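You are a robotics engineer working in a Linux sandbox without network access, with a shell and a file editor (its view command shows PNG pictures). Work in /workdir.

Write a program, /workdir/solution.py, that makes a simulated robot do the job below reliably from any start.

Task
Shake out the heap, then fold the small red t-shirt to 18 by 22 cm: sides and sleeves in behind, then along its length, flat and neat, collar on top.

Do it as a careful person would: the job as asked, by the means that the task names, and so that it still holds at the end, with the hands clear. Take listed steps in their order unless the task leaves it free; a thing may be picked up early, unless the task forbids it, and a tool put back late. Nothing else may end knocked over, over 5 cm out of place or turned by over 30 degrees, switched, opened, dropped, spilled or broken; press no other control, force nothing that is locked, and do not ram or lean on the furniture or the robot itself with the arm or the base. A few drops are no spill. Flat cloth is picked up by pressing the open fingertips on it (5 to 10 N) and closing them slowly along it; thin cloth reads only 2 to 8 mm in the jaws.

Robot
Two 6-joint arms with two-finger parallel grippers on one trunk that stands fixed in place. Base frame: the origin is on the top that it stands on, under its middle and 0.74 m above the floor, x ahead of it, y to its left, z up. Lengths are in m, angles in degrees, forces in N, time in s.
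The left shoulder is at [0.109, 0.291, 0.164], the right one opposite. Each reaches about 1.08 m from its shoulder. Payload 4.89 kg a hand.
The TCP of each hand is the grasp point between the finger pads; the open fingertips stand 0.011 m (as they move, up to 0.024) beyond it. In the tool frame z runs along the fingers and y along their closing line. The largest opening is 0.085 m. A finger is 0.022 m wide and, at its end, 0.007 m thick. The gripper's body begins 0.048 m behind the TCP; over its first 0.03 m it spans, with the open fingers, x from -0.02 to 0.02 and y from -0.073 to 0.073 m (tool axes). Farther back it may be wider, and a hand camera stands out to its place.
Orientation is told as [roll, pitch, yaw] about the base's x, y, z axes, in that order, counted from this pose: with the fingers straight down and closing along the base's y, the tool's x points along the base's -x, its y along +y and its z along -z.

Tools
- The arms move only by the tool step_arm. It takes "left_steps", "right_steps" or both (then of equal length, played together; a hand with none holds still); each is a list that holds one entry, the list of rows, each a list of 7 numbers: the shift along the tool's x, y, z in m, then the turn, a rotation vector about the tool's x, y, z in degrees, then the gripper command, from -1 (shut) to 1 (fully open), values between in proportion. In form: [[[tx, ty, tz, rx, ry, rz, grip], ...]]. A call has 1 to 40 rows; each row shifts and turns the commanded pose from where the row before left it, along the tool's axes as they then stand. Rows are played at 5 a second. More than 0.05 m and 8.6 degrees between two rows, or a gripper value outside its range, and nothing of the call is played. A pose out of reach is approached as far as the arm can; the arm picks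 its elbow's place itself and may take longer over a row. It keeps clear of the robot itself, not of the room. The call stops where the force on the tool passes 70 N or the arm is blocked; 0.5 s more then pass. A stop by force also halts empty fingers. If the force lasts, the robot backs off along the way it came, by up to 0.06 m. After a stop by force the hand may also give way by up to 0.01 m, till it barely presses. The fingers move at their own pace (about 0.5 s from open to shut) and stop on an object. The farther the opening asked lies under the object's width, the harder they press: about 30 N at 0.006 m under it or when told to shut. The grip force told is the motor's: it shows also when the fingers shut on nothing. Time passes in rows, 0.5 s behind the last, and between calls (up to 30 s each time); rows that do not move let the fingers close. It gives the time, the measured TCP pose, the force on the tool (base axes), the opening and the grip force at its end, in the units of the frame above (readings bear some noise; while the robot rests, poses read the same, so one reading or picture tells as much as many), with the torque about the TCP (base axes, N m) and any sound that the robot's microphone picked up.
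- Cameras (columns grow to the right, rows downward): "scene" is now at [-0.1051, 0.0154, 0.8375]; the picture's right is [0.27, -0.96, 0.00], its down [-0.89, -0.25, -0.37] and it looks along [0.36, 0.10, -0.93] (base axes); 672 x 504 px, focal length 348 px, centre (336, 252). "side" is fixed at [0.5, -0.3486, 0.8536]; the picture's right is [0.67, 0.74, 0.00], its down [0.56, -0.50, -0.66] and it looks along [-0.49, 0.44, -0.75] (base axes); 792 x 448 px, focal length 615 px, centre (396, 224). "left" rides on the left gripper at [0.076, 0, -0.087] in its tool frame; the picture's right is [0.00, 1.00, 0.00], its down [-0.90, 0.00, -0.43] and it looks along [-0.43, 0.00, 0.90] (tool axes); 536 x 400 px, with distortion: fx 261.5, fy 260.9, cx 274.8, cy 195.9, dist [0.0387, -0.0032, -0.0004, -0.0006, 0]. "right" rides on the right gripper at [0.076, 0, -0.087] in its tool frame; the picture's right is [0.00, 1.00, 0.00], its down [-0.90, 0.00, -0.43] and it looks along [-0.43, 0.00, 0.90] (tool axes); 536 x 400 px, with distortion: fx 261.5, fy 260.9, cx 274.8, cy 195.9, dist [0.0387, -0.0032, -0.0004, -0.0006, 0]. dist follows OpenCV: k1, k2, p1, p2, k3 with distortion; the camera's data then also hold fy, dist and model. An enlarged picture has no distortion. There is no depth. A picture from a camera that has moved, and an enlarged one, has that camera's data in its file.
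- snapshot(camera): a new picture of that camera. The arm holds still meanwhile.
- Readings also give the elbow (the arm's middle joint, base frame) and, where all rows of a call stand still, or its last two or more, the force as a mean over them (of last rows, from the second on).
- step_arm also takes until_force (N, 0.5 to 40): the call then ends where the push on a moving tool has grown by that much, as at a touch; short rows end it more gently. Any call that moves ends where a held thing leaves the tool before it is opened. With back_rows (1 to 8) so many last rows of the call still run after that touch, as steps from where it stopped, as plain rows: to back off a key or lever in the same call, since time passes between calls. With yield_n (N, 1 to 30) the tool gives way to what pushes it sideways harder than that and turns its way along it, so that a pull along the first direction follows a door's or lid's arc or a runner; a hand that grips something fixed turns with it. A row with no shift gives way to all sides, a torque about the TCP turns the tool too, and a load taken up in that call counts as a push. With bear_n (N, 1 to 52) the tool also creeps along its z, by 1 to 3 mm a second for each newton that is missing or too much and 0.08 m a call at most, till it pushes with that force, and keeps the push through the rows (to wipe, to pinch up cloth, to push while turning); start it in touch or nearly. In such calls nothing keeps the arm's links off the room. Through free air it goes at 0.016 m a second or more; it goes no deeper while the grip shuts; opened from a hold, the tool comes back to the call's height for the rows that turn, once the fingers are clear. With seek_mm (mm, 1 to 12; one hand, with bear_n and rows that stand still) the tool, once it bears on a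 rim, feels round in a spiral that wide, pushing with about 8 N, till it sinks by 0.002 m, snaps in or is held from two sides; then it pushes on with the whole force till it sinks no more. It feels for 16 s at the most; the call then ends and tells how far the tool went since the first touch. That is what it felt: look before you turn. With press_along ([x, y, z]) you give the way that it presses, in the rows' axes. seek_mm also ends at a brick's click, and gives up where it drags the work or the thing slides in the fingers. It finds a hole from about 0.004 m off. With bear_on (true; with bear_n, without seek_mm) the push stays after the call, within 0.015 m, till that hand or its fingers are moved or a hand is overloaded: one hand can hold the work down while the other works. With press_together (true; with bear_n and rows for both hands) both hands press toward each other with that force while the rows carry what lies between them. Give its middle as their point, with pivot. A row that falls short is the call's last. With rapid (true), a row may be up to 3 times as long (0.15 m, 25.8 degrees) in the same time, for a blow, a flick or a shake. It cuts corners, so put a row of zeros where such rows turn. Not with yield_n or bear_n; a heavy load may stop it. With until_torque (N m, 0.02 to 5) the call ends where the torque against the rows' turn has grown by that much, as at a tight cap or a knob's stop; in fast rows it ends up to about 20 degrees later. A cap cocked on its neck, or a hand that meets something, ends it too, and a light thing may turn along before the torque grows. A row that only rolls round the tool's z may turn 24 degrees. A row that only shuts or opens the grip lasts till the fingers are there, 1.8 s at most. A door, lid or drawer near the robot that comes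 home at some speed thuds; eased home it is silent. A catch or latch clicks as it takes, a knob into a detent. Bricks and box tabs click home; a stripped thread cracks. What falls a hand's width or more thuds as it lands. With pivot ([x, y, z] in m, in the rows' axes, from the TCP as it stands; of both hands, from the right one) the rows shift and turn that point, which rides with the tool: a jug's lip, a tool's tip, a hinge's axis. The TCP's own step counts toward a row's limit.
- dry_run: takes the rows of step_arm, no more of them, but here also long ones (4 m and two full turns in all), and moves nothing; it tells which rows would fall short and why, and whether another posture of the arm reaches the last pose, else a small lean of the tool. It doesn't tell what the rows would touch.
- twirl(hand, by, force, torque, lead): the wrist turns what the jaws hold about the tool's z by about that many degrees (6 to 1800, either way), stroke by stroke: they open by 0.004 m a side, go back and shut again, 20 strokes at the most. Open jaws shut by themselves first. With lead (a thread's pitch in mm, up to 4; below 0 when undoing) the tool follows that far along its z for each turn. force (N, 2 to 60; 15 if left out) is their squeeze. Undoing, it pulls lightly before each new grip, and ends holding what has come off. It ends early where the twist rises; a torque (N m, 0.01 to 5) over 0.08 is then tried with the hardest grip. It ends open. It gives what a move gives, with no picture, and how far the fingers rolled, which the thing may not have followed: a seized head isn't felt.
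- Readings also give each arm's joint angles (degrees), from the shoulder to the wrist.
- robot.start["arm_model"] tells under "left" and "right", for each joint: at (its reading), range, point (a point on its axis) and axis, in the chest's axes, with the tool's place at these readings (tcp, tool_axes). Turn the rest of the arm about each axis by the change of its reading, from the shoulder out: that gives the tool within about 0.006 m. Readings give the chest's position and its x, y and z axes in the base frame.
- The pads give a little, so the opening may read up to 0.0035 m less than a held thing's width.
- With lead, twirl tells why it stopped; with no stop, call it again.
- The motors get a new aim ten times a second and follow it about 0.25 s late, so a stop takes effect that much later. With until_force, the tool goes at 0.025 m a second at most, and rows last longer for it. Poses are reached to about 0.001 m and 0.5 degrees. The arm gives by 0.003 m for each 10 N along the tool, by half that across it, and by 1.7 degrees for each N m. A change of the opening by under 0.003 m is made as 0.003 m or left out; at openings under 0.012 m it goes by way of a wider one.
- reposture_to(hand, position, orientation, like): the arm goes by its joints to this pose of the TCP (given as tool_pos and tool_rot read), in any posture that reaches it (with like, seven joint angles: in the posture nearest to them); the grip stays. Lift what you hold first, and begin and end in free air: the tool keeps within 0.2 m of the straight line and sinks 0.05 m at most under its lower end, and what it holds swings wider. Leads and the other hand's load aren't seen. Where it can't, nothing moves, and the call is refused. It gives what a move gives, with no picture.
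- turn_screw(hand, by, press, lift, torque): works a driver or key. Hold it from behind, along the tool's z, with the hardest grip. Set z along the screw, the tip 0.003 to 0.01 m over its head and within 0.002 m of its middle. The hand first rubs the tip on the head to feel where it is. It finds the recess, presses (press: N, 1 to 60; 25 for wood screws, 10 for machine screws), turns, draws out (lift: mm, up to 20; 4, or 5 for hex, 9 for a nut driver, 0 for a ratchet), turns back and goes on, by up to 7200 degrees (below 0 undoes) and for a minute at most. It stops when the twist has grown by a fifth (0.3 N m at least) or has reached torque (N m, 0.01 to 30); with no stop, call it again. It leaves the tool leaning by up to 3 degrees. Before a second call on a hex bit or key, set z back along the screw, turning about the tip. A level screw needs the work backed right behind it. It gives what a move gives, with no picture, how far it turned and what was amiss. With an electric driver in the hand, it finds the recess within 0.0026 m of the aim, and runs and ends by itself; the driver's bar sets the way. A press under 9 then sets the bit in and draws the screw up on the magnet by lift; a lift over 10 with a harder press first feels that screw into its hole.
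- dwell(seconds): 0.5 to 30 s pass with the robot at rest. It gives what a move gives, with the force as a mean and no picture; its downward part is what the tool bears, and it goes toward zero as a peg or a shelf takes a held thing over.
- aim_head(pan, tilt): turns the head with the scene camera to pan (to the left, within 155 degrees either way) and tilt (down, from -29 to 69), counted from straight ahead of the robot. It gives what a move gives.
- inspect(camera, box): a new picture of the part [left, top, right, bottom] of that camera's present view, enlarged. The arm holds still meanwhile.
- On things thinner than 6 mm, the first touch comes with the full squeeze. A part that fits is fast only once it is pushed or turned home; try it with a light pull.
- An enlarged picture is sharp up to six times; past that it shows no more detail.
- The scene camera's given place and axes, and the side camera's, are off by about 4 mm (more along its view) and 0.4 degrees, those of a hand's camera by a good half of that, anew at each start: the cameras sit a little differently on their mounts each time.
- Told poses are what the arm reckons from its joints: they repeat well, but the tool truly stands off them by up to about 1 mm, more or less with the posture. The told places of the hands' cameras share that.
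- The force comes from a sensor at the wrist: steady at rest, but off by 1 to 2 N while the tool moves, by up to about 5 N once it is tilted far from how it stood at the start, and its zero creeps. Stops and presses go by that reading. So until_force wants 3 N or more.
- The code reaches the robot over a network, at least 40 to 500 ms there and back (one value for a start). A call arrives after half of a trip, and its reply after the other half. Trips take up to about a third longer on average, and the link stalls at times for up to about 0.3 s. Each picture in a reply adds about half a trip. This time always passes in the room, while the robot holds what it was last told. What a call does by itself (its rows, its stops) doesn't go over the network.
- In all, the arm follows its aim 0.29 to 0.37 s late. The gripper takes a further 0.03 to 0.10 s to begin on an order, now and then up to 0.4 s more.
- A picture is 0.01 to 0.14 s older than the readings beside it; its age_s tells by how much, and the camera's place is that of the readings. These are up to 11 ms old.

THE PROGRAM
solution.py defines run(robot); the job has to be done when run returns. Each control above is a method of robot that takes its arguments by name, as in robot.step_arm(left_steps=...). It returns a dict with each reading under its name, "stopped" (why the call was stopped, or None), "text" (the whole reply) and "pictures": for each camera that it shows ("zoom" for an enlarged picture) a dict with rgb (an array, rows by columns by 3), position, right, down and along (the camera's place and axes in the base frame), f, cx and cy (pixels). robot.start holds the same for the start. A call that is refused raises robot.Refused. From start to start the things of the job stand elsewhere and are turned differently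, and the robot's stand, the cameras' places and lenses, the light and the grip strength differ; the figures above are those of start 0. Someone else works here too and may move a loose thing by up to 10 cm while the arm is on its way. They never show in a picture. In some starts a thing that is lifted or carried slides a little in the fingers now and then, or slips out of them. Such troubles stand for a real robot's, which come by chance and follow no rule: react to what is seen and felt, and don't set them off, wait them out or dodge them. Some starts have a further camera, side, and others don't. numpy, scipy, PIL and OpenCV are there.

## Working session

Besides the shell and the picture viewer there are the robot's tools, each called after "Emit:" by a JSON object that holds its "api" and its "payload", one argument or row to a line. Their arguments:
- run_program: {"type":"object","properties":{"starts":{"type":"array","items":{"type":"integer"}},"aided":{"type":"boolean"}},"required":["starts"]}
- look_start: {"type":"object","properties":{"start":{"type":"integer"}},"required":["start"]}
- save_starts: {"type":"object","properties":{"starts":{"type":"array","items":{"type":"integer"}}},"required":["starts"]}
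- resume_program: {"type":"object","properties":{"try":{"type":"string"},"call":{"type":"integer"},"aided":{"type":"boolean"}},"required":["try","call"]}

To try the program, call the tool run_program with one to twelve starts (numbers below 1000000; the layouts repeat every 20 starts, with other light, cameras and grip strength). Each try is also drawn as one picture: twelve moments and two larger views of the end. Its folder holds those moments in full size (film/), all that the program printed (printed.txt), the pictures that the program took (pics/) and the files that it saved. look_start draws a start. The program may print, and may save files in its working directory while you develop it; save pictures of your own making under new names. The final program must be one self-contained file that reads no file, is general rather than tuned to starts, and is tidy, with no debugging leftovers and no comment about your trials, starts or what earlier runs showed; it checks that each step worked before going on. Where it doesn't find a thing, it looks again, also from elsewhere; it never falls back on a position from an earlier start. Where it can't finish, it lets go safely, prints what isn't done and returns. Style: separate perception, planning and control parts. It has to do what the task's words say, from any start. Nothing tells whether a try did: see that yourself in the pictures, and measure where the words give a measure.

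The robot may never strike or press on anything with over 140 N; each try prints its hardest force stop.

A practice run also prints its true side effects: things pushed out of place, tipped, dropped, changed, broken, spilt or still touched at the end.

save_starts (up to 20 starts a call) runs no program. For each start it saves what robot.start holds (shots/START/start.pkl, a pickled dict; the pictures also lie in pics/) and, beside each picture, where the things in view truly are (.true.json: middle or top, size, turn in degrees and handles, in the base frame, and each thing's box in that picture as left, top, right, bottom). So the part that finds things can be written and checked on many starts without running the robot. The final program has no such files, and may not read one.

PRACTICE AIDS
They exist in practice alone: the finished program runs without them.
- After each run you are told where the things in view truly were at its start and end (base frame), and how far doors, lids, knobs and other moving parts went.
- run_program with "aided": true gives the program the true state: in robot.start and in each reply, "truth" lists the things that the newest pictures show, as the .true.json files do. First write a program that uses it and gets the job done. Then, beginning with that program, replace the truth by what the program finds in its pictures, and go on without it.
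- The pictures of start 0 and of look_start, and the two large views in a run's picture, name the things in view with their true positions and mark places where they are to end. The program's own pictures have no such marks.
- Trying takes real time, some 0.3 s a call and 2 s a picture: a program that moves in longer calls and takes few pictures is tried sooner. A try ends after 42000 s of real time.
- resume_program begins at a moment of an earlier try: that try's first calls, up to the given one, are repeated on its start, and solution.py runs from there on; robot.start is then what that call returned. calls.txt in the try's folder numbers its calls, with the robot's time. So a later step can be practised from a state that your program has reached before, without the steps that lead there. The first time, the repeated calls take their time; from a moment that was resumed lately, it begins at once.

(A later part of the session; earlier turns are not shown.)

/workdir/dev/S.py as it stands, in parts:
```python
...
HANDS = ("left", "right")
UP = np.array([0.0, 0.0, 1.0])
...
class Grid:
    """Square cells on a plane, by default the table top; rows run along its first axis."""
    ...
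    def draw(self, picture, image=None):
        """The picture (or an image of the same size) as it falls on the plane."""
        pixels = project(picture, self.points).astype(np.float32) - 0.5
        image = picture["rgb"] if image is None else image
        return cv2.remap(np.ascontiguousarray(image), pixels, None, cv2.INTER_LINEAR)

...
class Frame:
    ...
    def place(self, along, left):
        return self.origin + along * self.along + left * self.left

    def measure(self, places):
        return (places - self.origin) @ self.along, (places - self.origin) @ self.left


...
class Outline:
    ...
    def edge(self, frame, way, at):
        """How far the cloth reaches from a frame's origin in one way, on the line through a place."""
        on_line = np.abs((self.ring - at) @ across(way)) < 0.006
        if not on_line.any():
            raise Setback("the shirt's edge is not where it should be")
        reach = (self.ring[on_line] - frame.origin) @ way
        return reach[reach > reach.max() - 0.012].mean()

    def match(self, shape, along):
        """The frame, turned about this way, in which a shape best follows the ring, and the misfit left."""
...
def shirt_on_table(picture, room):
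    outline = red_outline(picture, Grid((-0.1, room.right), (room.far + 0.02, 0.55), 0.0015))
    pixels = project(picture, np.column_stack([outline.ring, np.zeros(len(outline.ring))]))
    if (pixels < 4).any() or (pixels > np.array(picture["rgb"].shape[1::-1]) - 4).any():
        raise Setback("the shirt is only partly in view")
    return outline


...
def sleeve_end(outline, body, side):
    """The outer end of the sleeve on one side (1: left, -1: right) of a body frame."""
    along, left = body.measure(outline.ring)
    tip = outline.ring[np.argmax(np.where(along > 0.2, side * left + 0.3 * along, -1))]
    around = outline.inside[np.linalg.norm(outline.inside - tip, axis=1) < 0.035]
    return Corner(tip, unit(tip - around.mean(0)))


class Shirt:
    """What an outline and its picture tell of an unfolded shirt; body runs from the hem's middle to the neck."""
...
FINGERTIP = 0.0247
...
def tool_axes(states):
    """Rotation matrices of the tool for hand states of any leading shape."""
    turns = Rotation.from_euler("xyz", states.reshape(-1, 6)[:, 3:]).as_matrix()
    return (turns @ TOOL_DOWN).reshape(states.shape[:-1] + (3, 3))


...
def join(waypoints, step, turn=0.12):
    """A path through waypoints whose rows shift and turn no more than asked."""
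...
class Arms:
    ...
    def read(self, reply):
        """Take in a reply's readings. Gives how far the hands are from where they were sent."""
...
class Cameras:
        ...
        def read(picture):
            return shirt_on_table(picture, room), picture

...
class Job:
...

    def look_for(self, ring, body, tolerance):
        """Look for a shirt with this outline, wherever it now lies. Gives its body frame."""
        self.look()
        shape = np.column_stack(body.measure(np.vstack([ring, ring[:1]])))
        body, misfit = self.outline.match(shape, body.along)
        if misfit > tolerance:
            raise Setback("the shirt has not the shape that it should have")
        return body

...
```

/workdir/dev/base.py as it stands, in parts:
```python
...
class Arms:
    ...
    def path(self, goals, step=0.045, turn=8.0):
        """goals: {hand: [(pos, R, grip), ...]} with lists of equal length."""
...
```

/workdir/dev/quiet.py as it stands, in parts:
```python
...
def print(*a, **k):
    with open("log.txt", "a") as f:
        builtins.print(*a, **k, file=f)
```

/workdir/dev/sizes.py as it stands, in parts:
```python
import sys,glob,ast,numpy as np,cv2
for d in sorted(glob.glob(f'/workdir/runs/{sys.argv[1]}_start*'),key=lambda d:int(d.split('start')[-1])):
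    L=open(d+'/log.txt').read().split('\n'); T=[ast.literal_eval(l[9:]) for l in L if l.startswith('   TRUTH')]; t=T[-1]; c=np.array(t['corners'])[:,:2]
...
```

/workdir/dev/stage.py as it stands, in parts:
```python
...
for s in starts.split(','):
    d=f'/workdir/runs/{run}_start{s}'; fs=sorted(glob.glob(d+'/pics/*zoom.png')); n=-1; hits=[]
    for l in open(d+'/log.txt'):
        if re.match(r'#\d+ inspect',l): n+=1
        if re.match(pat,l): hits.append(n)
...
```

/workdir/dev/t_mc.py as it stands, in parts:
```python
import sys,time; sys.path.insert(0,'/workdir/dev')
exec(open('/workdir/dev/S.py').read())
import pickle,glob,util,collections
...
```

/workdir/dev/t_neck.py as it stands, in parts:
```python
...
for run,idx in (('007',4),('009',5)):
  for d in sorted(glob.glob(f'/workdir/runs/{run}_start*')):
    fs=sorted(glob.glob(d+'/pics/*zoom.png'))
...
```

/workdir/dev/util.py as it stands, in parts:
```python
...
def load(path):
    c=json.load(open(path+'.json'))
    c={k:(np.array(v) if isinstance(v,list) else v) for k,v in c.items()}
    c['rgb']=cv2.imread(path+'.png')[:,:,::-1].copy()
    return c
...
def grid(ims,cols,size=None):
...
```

View /workdir/dev/v.jpg

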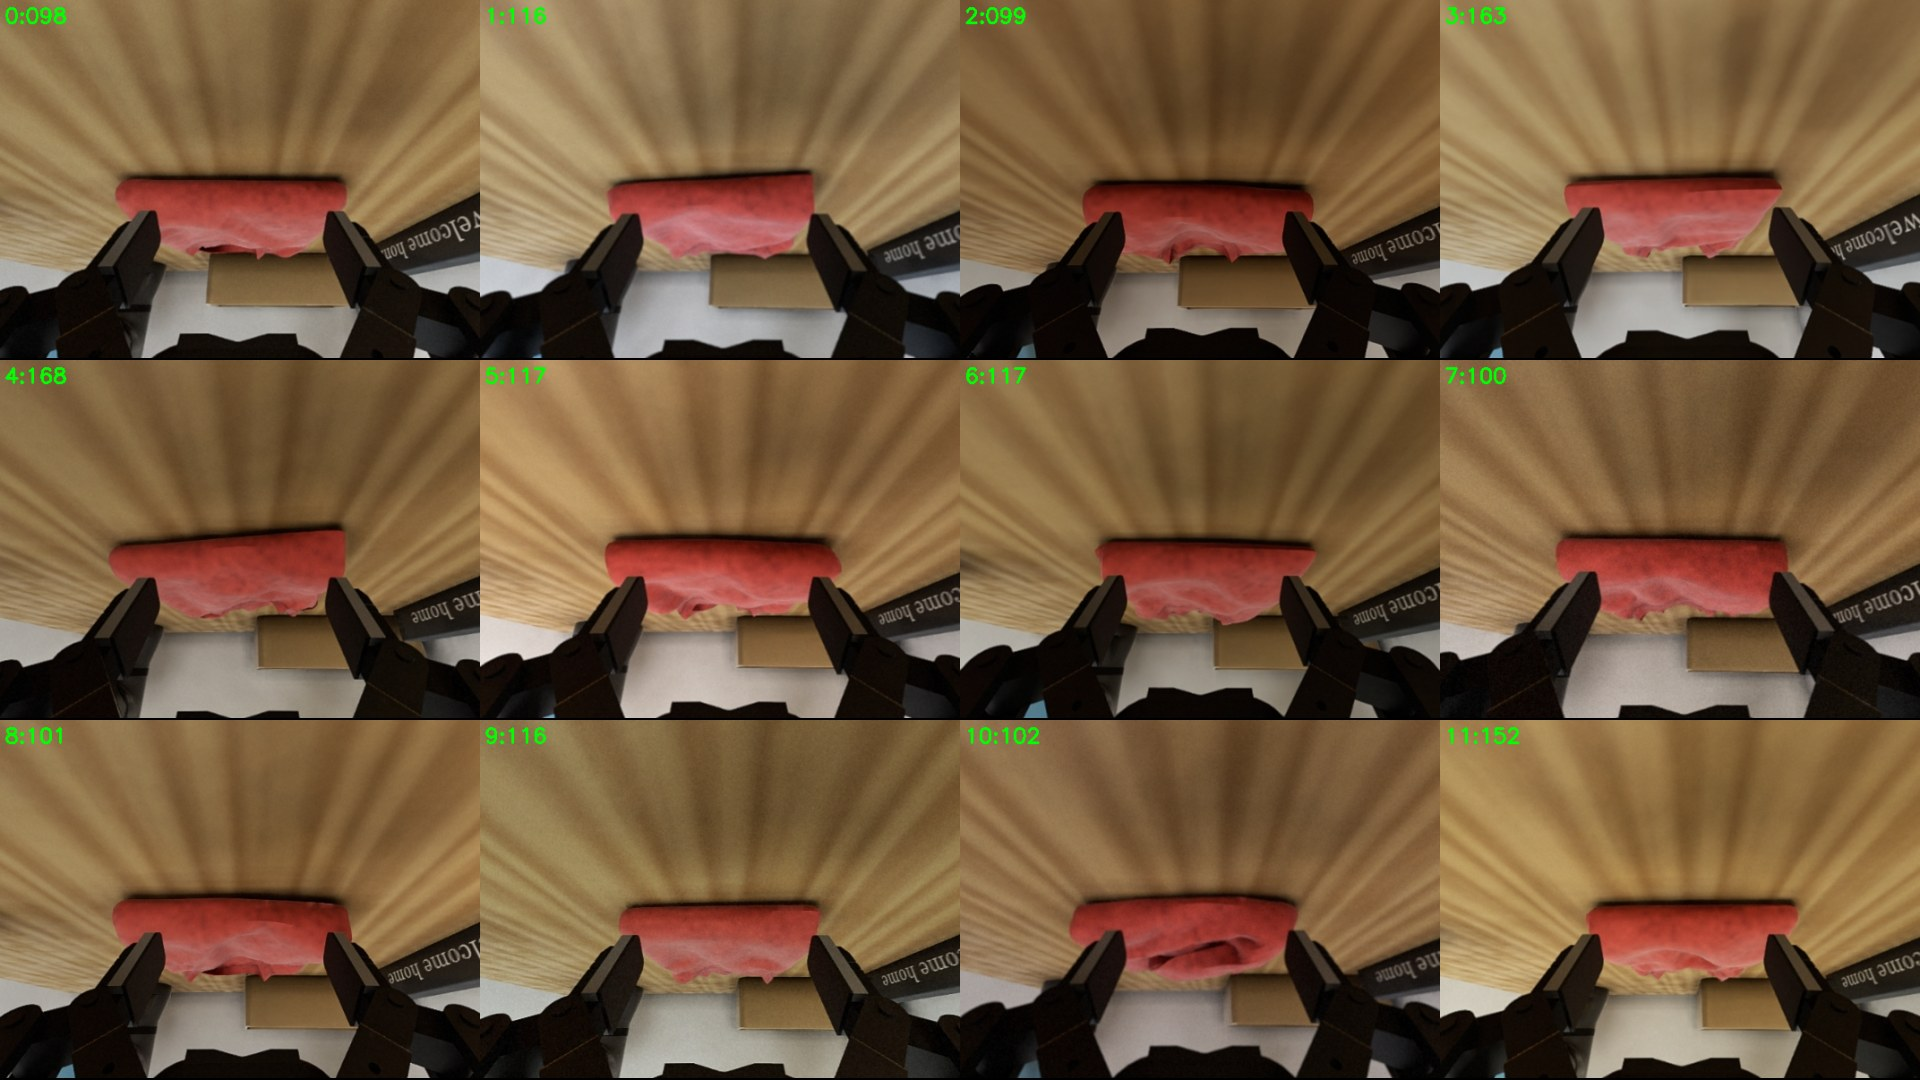

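```bash
cd /workdir; cat > dev/edges.py <<'E'
import sys,glob,re,pickle; sys.path.insert(0,'/workdir/dev')
exec(open('/workdir/dev/S.py').read())
import util
run=sys.argv[1]; ims=[]
class R: far=0.7; right=-0.5
for d in sorted(glob.glob(f'/workdir/runs/{run}_start*'),key=lambda d:int(d.split('start')[-1])):
    fs=sorted(glob.glob(d+'/pics/*zoom.png')); n=-1; op=None; lf=[]; var=''
    for l in open(d+'/log.txt'):
        if re.match(r'#\d+ inspect',l): n+=1
        if l.startswith('variant'): var=l.strip()
        if l.startswith('shirt hem open down'): op=n; lf=[]
        if l.startswith('look_for'): lf.append(n)
    if op is None or len(lf)<3: continue
    P=[util.load(fs[k][:-4]) for k in (op,lf[0],lf[-2],lf[-1])]; O=[shirt_on_table(p,R) for p in P]; b=Shirt(O[0],P[0],np.array([0,1.])).body
    print(d.split('start')[-1],var,[np.round(b.measure(sleeve_end(O[0],b,k).place),3).tolist() for k in (1,-1)])
    for k,o in enumerate(O[1:],1):
        E=lambda s:' '.join('%4.0f'%(1000*o.edge(b,s*b.left,b.place(a,0))) for a in (0.02,0.08,0.14,0.2,0.26,0.32,0.36,0.39) if a<b.measure(o.ring)[0].max()-0.01)
        print('   ',k,E(1),'|',E(-1),'| along',(1000*np.percentile(b.measure(o.ring)[0],[5,100])).round())
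E
python3 dev/edges.py 013; python3 dev/stage.py 013 0,1,2,3,4,5,6,7,8,9,10,11 "look_for" 0 4 0.0012 "(0.19,0.62,-0.24,0.29)"
```

```text
0 variant 0 (0.4, 0.007, 0.04, 0, 0.03, (0, 0)) [[0.344, 0.235], [0.356, -0.216]]
    1   94   97   95   90   88   87   83   79 |  150  150  153  155  191  216  164  128 | along [ -6. 439.]
    2   80   85   86   85   87   86   83   79 |   91   96   99  101  101  103  106  106 | along [ -8. 437.]
    3   82   90   92   91 |   93  112  111  111 | along [  5. 223.]
1 variant 1 (0.55, 0.007, 0.04, 0, 0.03, (1, 0)) [[0.324, 0.243], [0.302, -0.224]]
    1   88   92   91   89   88   89   88   87 |  155  156  159  160  209  198  155  109 | along [ -6. 432.]
    2   79   84   85   83   85   85   85   84 |   88   88   87   87   89   89   89   86 | along [ -7. 429.]
    3   85   97  104   90 |   89   84   83   80 | along [-11. 212.]
2 variant 2 (0.55, 0.01, 0.04, 0, 0.03, (1, 1)) [[0.338, 0.226], [0.311, -0.218]]
    1   93   96   97   96   95   94   94   90 |  153  153  153  153  193  202  158  118 | along [ -7. 433.]
    2   89   92   92   92   93   93   92   87 |   94   96   96   94   96   99  101  105 | along [ -9. 429.]
    3   91  101   97   93 |   96  115  114  115 | along [  1. 219.]
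3 variant 3 (0.4, 0.01, 0.04, 25, 0.03, (1, 0)) [[0.347, 0.195], [0.313, -0.206]]
    1   91   93   93   91   91   89   88   86 |  153  150  153  156  199  200  179  130 | along [ -4. 438.]
    2   90   91   92   91   91   90   89   87 |   83   89   92   90   90   91   91   90 | along [  8. 443.]
    3   87   93   93   92 |   82   90   93   94 | along [ 16. 234.]
4 variant 4 (0.65, 0.007, 0.04, 25, 0.03, (1, 1)) [[0.341, 0.192], [0.295, -0.228]]
    1   71   80   88   93   93   94   94   95 |  151  151  154  157  205  207  149   88 | along [-12. 419.]
    2   72   82   88   91   89   89   90   90 |   74   84   93   94   95   94   94   87 | along [-13. 415.]
    3   89   99  108 |   92   93   85 | along [-19. 209.]
5 variant 5 (0.4, 0.005, 0.04, 0, 0.045, (1, 1)) [[0.333, 0.237], [0.326, -0.206]]
    1   93   93   95   95   92   91   91   89 |  149  150  151  154  200  201  179  126 | along [ -7. 435.]
    2   84   86   89   89   87   87   86   84 |   90   93   96   97   98  100  100   98 | along [ -8. 431.]
    3   89   95   95   92 |   89  101  111  111 | along [  7. 232.]
6 variant 6 (0.55, 0.005, 0.04, 0, 0.045, (1, 0)) [[0.314, 0.238], [0.299, -0.223]]
    1   86   88   90   88   88   87   88   88 |  152  154  155  156  208  195  168  122 | along [ -6. 431.]
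    2   89   90   88   85   85   85   85   84 |   73   84   89   95   97  101  101   98 | along [ -9. 428.]
    3   95   98   97   94 |   86   93   98   99 | along [  3. 223.]
7 variant 7 (0.4, 0.007, 0.055, 0, 0.015, (1, 0)) [[0.331, 0.241], [0.32, -0.206]]
    1   91   91   91   91   91   90   87   86 |  158  156  156  155  180  201  163  122 | along [ -5. 438.]
    2   80   83   85   85   87   87   86   84 |   98   97   95   95   94   97  109  106 | along [ -8. 435.]
    3   80   81   85   87 |  101  111  111  116 | along [  9. 220.]
8 variant 8 (0.55, 0.007, 0.055, 25, 0.015, (0, 0)) [[0.293, 0.211], [0.298, -0.212]]
    1   86   90   92   93   93   94   93   86 |  151  151  151  148  184  190  155  114 | along [ -6. 433.]
    2   82   86   88   90   90   92   91   84 |  100  102  103  104  105  102  101  100 | along [ -8. 430.]
    3   82   87   88   88 |  101  106  113  118 | along [  7. 227.]
9 variant 9 (0.65, 0.007, 0.03, 0, 0.03, (0, 0)) [[0.316, 0.224], [0.318, -0.212]]
    1   97   97  100  100   96   94   93   93 |  148  152  153  156  205  208  184  136 | along [ -9. 437.]
    2   80   87   93   96   98  102  105  106 |   85   85   82   78   75   70   67   64 | along [ -9. 431.]
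    3   80   84   95   97 |   86   86   87   85 | along [  6. 219.]
10 variant 10 (0.4, 0.005, 0.03, 25, 0.045, (1, 0.5)) [[0.351, 0.224], [0.342, -0.233]]
    1   54   68   80   89   95   98   98   96 |  156  156  158  154  201  229  170  131 | along [ -8. 433.]
    2   76   83   87   93   98  101  100   96 |   81   91   95   97   95   97   97   96 | along [ -8. 431.]
    3   76   99   94   95 |  103  107  106  107 | along [  2. 233.]
11 variant 11 (0.55, 0.007, 0.04, 0, 0.015, (1, 0.5)) [[0.355, 0.194], [0.326, -0.196]]
    1   97   98   96   96   95   96   96   96 |  146  146  147  149  188  192  169  121 | along [-12. 428.]
    2   84   86   87   87   88   88   88   88 |   94   91   90   88   84   83   82   81 | along [-12. 425.]
    3   86   88   89   86 |   93   93   94   96 | along [  4. 218.]
```

View /workdir/dev/v.jpg

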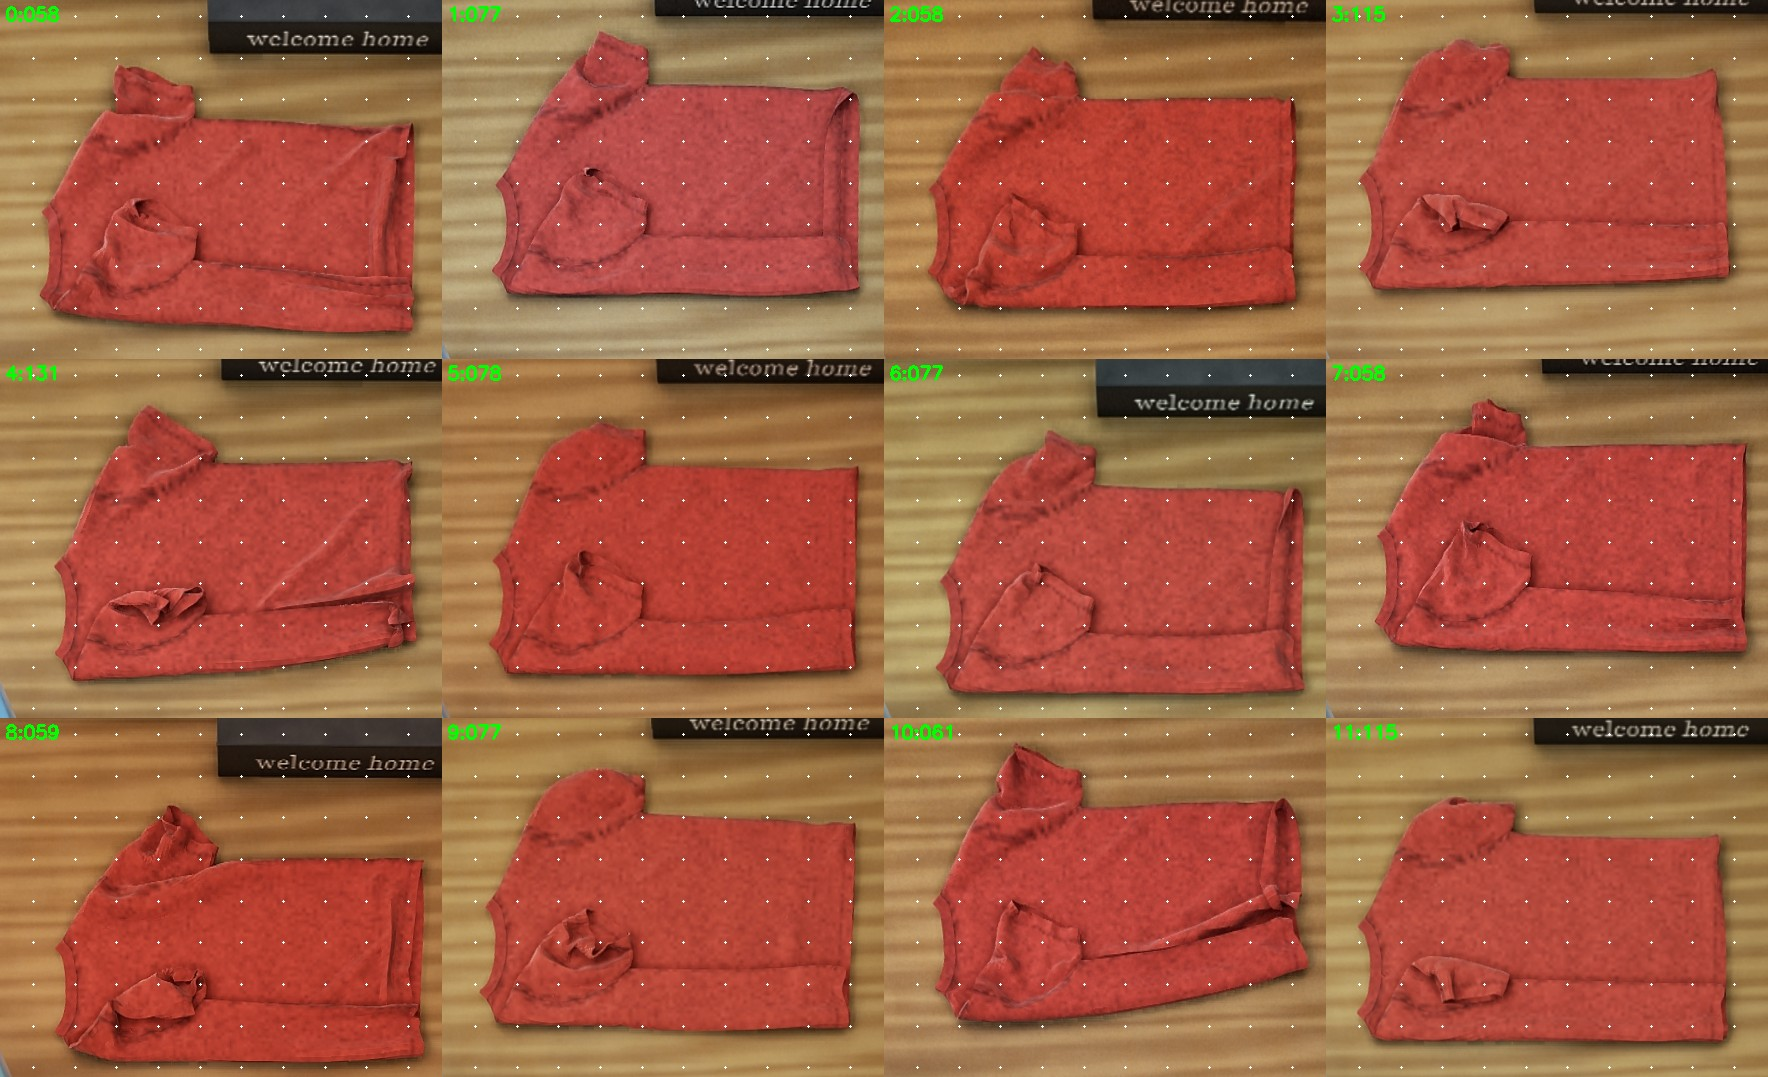

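```bash
cd /workdir; cat > dev/hump.py <<'E'
import sys,glob,re,ast; sys.path.insert(0,'/workdir/dev')
exec(open('/workdir/dev/S.py').read())
import util
ims=[]
for d in sorted(glob.glob(f'/workdir/runs/{sys.argv[1]}_start*'),key=lambda d:int(d.split('start')[-1])):
    t=[ast.literal_eval(l[9:]) for l in open(d+'/log.txt') if l.startswith('   TRUTH')][-1]
    p=util.load(sorted(glob.glob(d+'/pics/*left.png'))[-1][:-4]); x=t['centre'][0]
    g=Grid((-0.01,-0.12),(0.07,0.12),0.0005,origin=(x,t['neck'][1]-0.005,0),axes=(UP,(1,0,0)))
    im=g.draw(p)[::-1,:,::-1].copy()
    for z in (0.02,0.03,0.04,0.05): cv2.line(im,(0,int((0.07-z)/0.0005)),(480,int((0.07-z)/0.0005)),(255,255,255),1)
    cv2.putText(im,d.split('start')[-1]+' %.3f'%t['top_z'],(5,20),0,0.6,(0,255,0),2); ims.append(im)
cv2.imwrite('/workdir/dev/v.jpg',util.grid(ims,4,(480,160)),[1,90])
E
python3 dev/hump.py 013; for i in 1 4 9; do echo == $i; grep -v "^   TRUTH" runs/013_start$i/log.txt | awk '/^look_for/{n++} n==2' | cut -c1-200 | grep -v snapshot | sed -n '2p;6p;10,24p'; done
```

```text
== 1
plan_pinch ([[0.288, 0.2086], [0.4242, 0.1968]], [[0.0, -4.0, 1.0], [0.0, 5.0, 1.0]], 'end', [[0.292, -0.148, 0.02], [0.427, -0.134, 0.02]], [[-3.0, -10.0, 1.0], [2.0, 8.0, 1.0]], 'lean', np.float64(1
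cloth_shift ([-0.004, 0.003], 0.971) cpu 0.0
#76 step_arm 6 {'until_force': 4} real 70 clock 189.7 stopped in row 6 (left hand): the force on the tool changed by as much as was asked; the commanded pose now lies on the row's line, as far along a
      l [0.2829, 0.2108, 0.0275] [-0.2, -4.0, 0.7] F [0.0, -0.2, 3.0] w 0.0402 0.8
      r [0.4226, 0.1996, 0.0273] [0.0, 5.1, 0.8] F [-0.1, -0.1, 2.1] w 0.041 0.8
#77 step_arm 6 {'bear_n': 6} real 416 clock 197.5 
      l [0.283, 0.2102, 0.0287] [0.1, -4.2, 0.5] F [-0.7, -0.5, 6.3] w 0.0023 5.9
      r [0.4228, 0.1997, 0.0287] [0.3, 5.2, 0.8] F [-0.9, 0.6, 4.8] w 0.002 34.9
#78 step_arm 19 {} real 172 clock 202.1 
      l [0.282, -0.143, 0.045] [-3.4, -9.9, 0.6] F [0.2, 0.1, 0.4] w 0.002 6.1
      r [0.4267, -0.132, 0.0427] [2.5, 7.9, 0.5] F [-0.3, 0.0, 1.1] w 0.002 34.8
#79 step_arm 2 {} real 47 clock 203.5 
      l [0.282, -0.1429, 0.0451] [-3.4, -9.9, 0.5] F [0.0, 0.0, 0.1] w 0.016 0.0
      r [0.4267, -0.1319, 0.0427] [2.5, 7.9, 0.5] F [0.1, 0.0, 0.8] w 0.016 0.1
#80 step_arm 5 {} real 52 clock 205.3 
      l [0.2834, -0.2063, 0.0436] [1.6, -9.9, 0.6] F [0.4, 0.1, -0.8] w 0.0312 0.4
      r [0.428, -0.1905, 0.0439] [-1.2, 9.3, 0.8] F [0.4, 0.0, -0.1] w 0.0308 0.0
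== 4
plan_pinch ([[0.2663, 0.2044], [0.4025, 0.1918]], [[0.0, -4.0, 1.0], [0.0, 5.0, 1.0]], 'end', [[0.273, -0.139, 0.02], [0.409, -0.121, 0.02]], [[-4.0, -10.0, 1.0], [2.0, 8.0, 1.0]], 'lean', np.float64(
cloth_shift ([0.0, 0.01], 0.971) cpu 0.0
#121 step_arm 6 {'until_force': 4} real 31 clock 324.2 stopped in row 6 (left hand): the force on the tool changed by as much as was asked; the commanded pose now lies on the row's line, as far along 
      l [0.2642, 0.2143, 0.0267] [0.0, -4.5, 1.0] F [-0.3, 0.4, 2.8] w 0.0403 0.0
      r [0.4054, 0.202, 0.027] [-0.4, 5.3, 1.1] F [-0.6, -1.2, 2.9] w 0.0403 0.0
#122 step_arm 6 {'bear_n': 6} real 283 clock 336.3 
      l [0.2647, 0.2132, 0.028] [-0.1, -4.5, 1.0] F [1.0, -0.2, 6.4] w 0.0017 14.7
      r [0.4053, 0.2022, 0.0287] [-0.1, 5.4, 1.1] F [-0.8, 0.1, 5.4] w 0.0033 26.0
#123 step_arm 19 {} real 87 clock 340.9 
      l [0.2675, -0.1267, 0.0439] [-3.5, -9.9, 1.2] F [0.1, 0.9, 0.5] w 0.0017 14.6
      r [0.4099, -0.1121, 0.0442] [2.3, 7.9, 0.8] F [0.1, -0.4, 1.6] w 0.0033 26.5
#124 step_arm 2 {} real 27 clock 342.2 
      l [0.2674, -0.1262, 0.0438] [-3.6, -9.9, 1.1] F [0.2, 0.7, 0.8] w 0.0155 0.0
      r [0.4098, -0.1119, 0.0439] [2.2, 7.9, 0.8] F [0.2, -1.1, 0.8] w 0.0158 0.0
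#125 step_arm 5 {} real 29 clock 344.0 
      l [0.2697, -0.1889, 0.0448] [1.5, -10.3, 0.9] F [0.7, 0.2, 0.1] w 0.0307 0.2
      r [0.4136, -0.1701, 0.0444] [-1.5, 9.2, 0.8] F [0.1, -0.8, 0.6] w 0.0314 0.1
== 9
plan_pinch ([[0.258, 0.2128], [0.3939, 0.2177]], [[0.0, -2.0, 3.0], [0.0, 8.0, 3.0]], 'end', [[0.276, -0.145, 0.02], [0.412, -0.136, 0.02]], [[-3.0, -9.0, 3.0], [2.0, 9.0, 3.0]], 'lean', np.float64(10
cloth_shift ([0.005, -0.003], 0.965) cpu 0.0
#76 step_arm 6 {'until_force': 4} real 60 clock 177.1 stopped in row 6 (right hand): the force on the tool changed by as much as was asked; the commanded pose now lies on the row's line, as far along 
      l [0.2627, 0.2098, 0.0272] [-0.1, -2.3, 2.5] F [0.2, 0.4, 2.9] w 0.0399 0.2
      r [0.4025, 0.2154, 0.0275] [0.0, 7.4, 2.5] F [-0.3, -1.4, 1.8] w 0.0407 0.4
#77 step_arm 6 {'bear_n': 6} real 452 clock 184.4 
      l [0.2627, 0.2091, 0.0285] [-0.2, -2.6, 2.6] F [1.0, -0.9, 5.9] w 0.0023 6.4
      r [0.4026, 0.2153, 0.0289] [0.1, 7.2, 2.8] F [-0.9, -1.3, 4.9] w 0.0034 20.1
#78 step_arm 19 {} real 240 clock 188.9 
      l [0.2748, -0.1472, 0.0427] [-2.8, -9.3, 2.6] F [-0.1, -0.5, 0.9] w 0.0023 5.2
      r [0.4182, -0.1407, 0.0437] [1.9, 8.5, 2.5] F [-0.6, -1.3, 1.4] w 0.003 32.7
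#79 step_arm 2 {} real 76 clock 190.2 
      l [0.2748, -0.1471, 0.0428] [-2.8, -9.2, 2.6] F [0.3, -0.5, 0.3] w 0.0163 0.1
      r [0.4181, -0.1408, 0.0428] [1.9, 8.5, 2.5] F [-0.3, -0.8, 0.1] w 0.016 0.0
#80 step_arm 5 {} real 91 clock 191.9 
      l [0.2797, -0.2109, 0.044] [6.1, -8.9, 2.6] F [-0.4, 0.8, -0.7] w 0.0315 0.2
      r [0.4238, -0.197, 0.0445] [-4.1, 9.2, 2.6] F [-0.5, -0.2, 0.2] w 0.0312 0.1
```

View /workdir/dev/v.jpg

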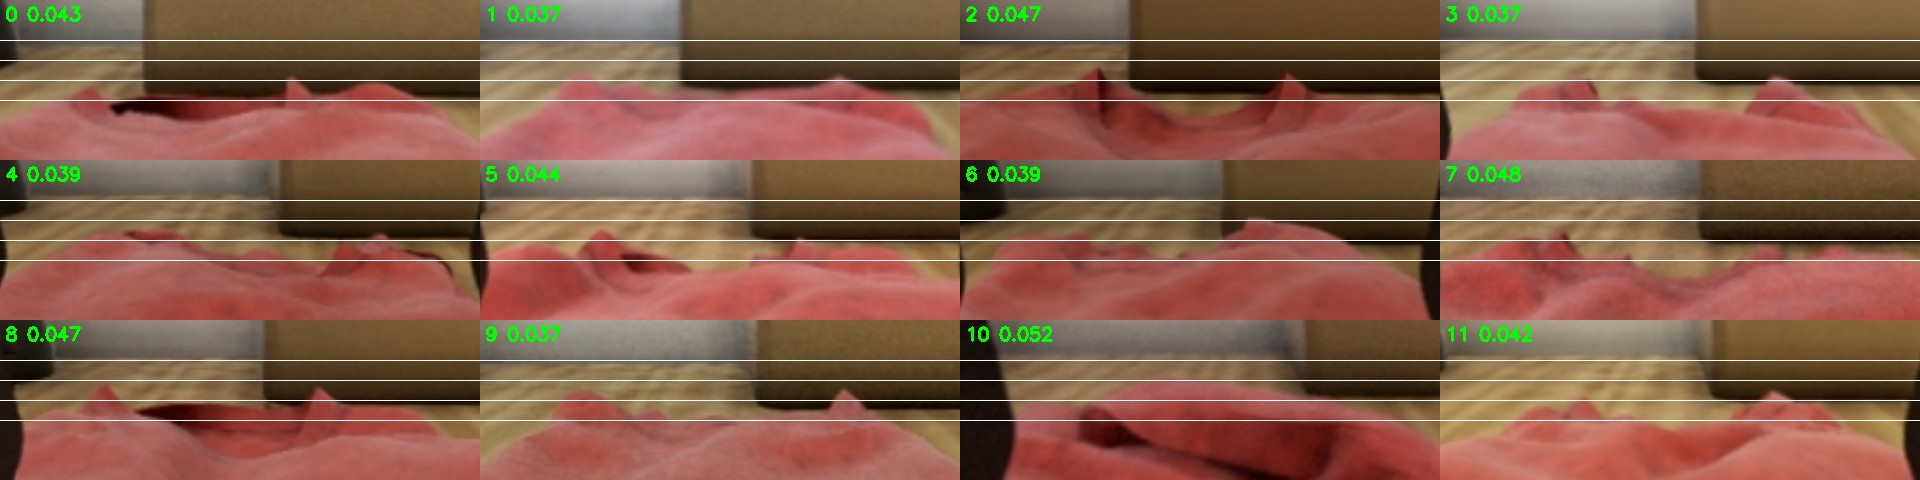

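```bash
cd /workdir; cat > dev/pinches.py <<'E'
import sys,glob,re,ast; sys.path.insert(0,'/workdir/dev')
exec(open('/workdir/dev/S.py').read())
import util
# pinches.py run starts idx cols : hand-camera top views with the fingers' landing spots and the width read
ims=[]
for s in sys.argv[2].split(','):
    d=f'/workdir/runs/{sys.argv[1]}_start{s}'; L=open(d+'/log.txt').read().split('\n'); F={h:sorted(glob.glob(d+f'/pics/*{h}.png'))[1:] for h in HANDS}; n=-1; hits=[]
    for k,l in enumerate(L):
        if "snapshot  {'camera': 'left'}" in l: n+=1
        if "'bear_n'" in l and l.startswith('#'):
            g=lambda t:(ast.literal_eval(re.findall(r'\[.*?\]',t)[0]),ast.literal_eval(re.findall(r'\[.*?\]',t)[1]),float(t.split(' w ')[1].split()[0]))
            j=max(j for j in range(k) if L[j].startswith('      l '))
            hits.append((n,[g(L[j+a]) for a in (0,1)],[g(L[k+1+a])[2] for a in (0,1)]))
    for i in (range(len(hits)) if sys.argv[3]=='all' else map(int,sys.argv[3].split(','))):
        n,pre,w=hits[i]
        for a,h in enumerate(HANDS):
            pos,rot,op=pre[a]; st=np.r_[pos,np.radians(rot)]; ax=tool_axes(st); tip=st[:3]+FINGERTIP*ax[:,2]; c=0.0005
            g=Grid(tip[:2]-0.05,tip[:2]+0.05-c/2,c); im=g.draw(util.load(F[h][n][:-4]))[...,::-1].copy()
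            for sg in (1,-1):
                q=np.array([tip+sg*(op/2+u)*ax[:,1]+v*ax[:,0] for u,v in ((0,-.011),(0,.011),(.007,.011),(.007,-.011))])[:,:2]
                cv2.polylines(im,[((q-g.low)/c)[:,::-1].round().astype(np.int32)],True,(255,255,0),1)
            im=im[::-1,::-1].copy(); cv2.putText(im,f'{s}:{i}{h[0]} {1000*w[a]:.1f}',(3,16),0,0.55,(0,255,0) if w[a]>0.0012 else (0,255,255),2); ims.append(im)
cv2.imwrite('/workdir/dev/v.jpg',util.grid(ims,int(sys.argv[4]),(200,200)),[1,90])
E
python3 dev/pinches.py 013 0,1,2,3,4,5,6,7,8,9,10,11 -2,-1 8; grep -B14 -A3 "Trying" runs/013_start3/log.txt | cut -c1-200 | grep -v TRUTH
```

```text
#104 snapshot  {'camera': 'right'} real 2 clock None 
cloth_shift ([-0.007, -0.005], 0.97) cpu 0.0
#105 step_arm 3 {} real 5 clock 269.3 
      l [0.2874, 0.2276, 0.0497] [0.2, -4.1, 1.6] F [1.0, 0.0, 0.3] w 0.04 0.1
      r [0.4281, 0.2136, 0.0498] [-0.3, 4.8, 1.5] F [-0.1, 0.1, 0.7] w 0.04 0.1
#106 step_arm 6 {'until_force': 4} real 43 clock 271.4 stopped in row 6 (left hand): the force on the tool changed by as much as was asked; the commanded pose now lies on the row's line, as far along 
      l [0.288, 0.2282, 0.0268] [0.0, -4.1, 1.6] F [0.8, 0.4, 2.8] w 0.04 0.4
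      r [0.4273, 0.2149, 0.027] [-0.4, 4.8, 1.4] F [-0.2, -0.4, 2.0] w 0.04 0.1
#107 step_arm 6 {'bear_n': 6} real 239 clock 279.0 
      l [0.2879, 0.2282, 0.0278] [0.0, -4.6, 1.7] F [1.3, -1.3, 6.5] w 0.0 9.6
      r [0.4277, 0.2149, 0.0283] [-0.4, 4.8, 1.4] F [-1.0, -1.3, 5.4] w 0.0032 21.0
#108 step_arm 2 {} real 89 clock 281.4 
      l [0.2879, 0.2279, 0.0285] [0.1, -4.5, 1.7] F [0.7, 0.2, 0.0] w 0.04 0.1
      r [0.4278, 0.215, 0.0293] [-0.4, 4.8, 1.4] F [0.2, -0.4, 0.3] w 0.04 0.1
Trying again: a hand has pinched no cloth
#109 step_arm 19 {} real 52 clock 286.1 
      l [0.4487, 0.4106, 0.2426] [-0.1, 0.0, 1.5] F [0.4, -0.5, 0.1] w 0.04 0.0
      r [0.4466, -0.2999, 0.2436] [-0.2, -0.1, 1.5] F [0.0, 0.0, 0.6] w 0.04 0.1
```

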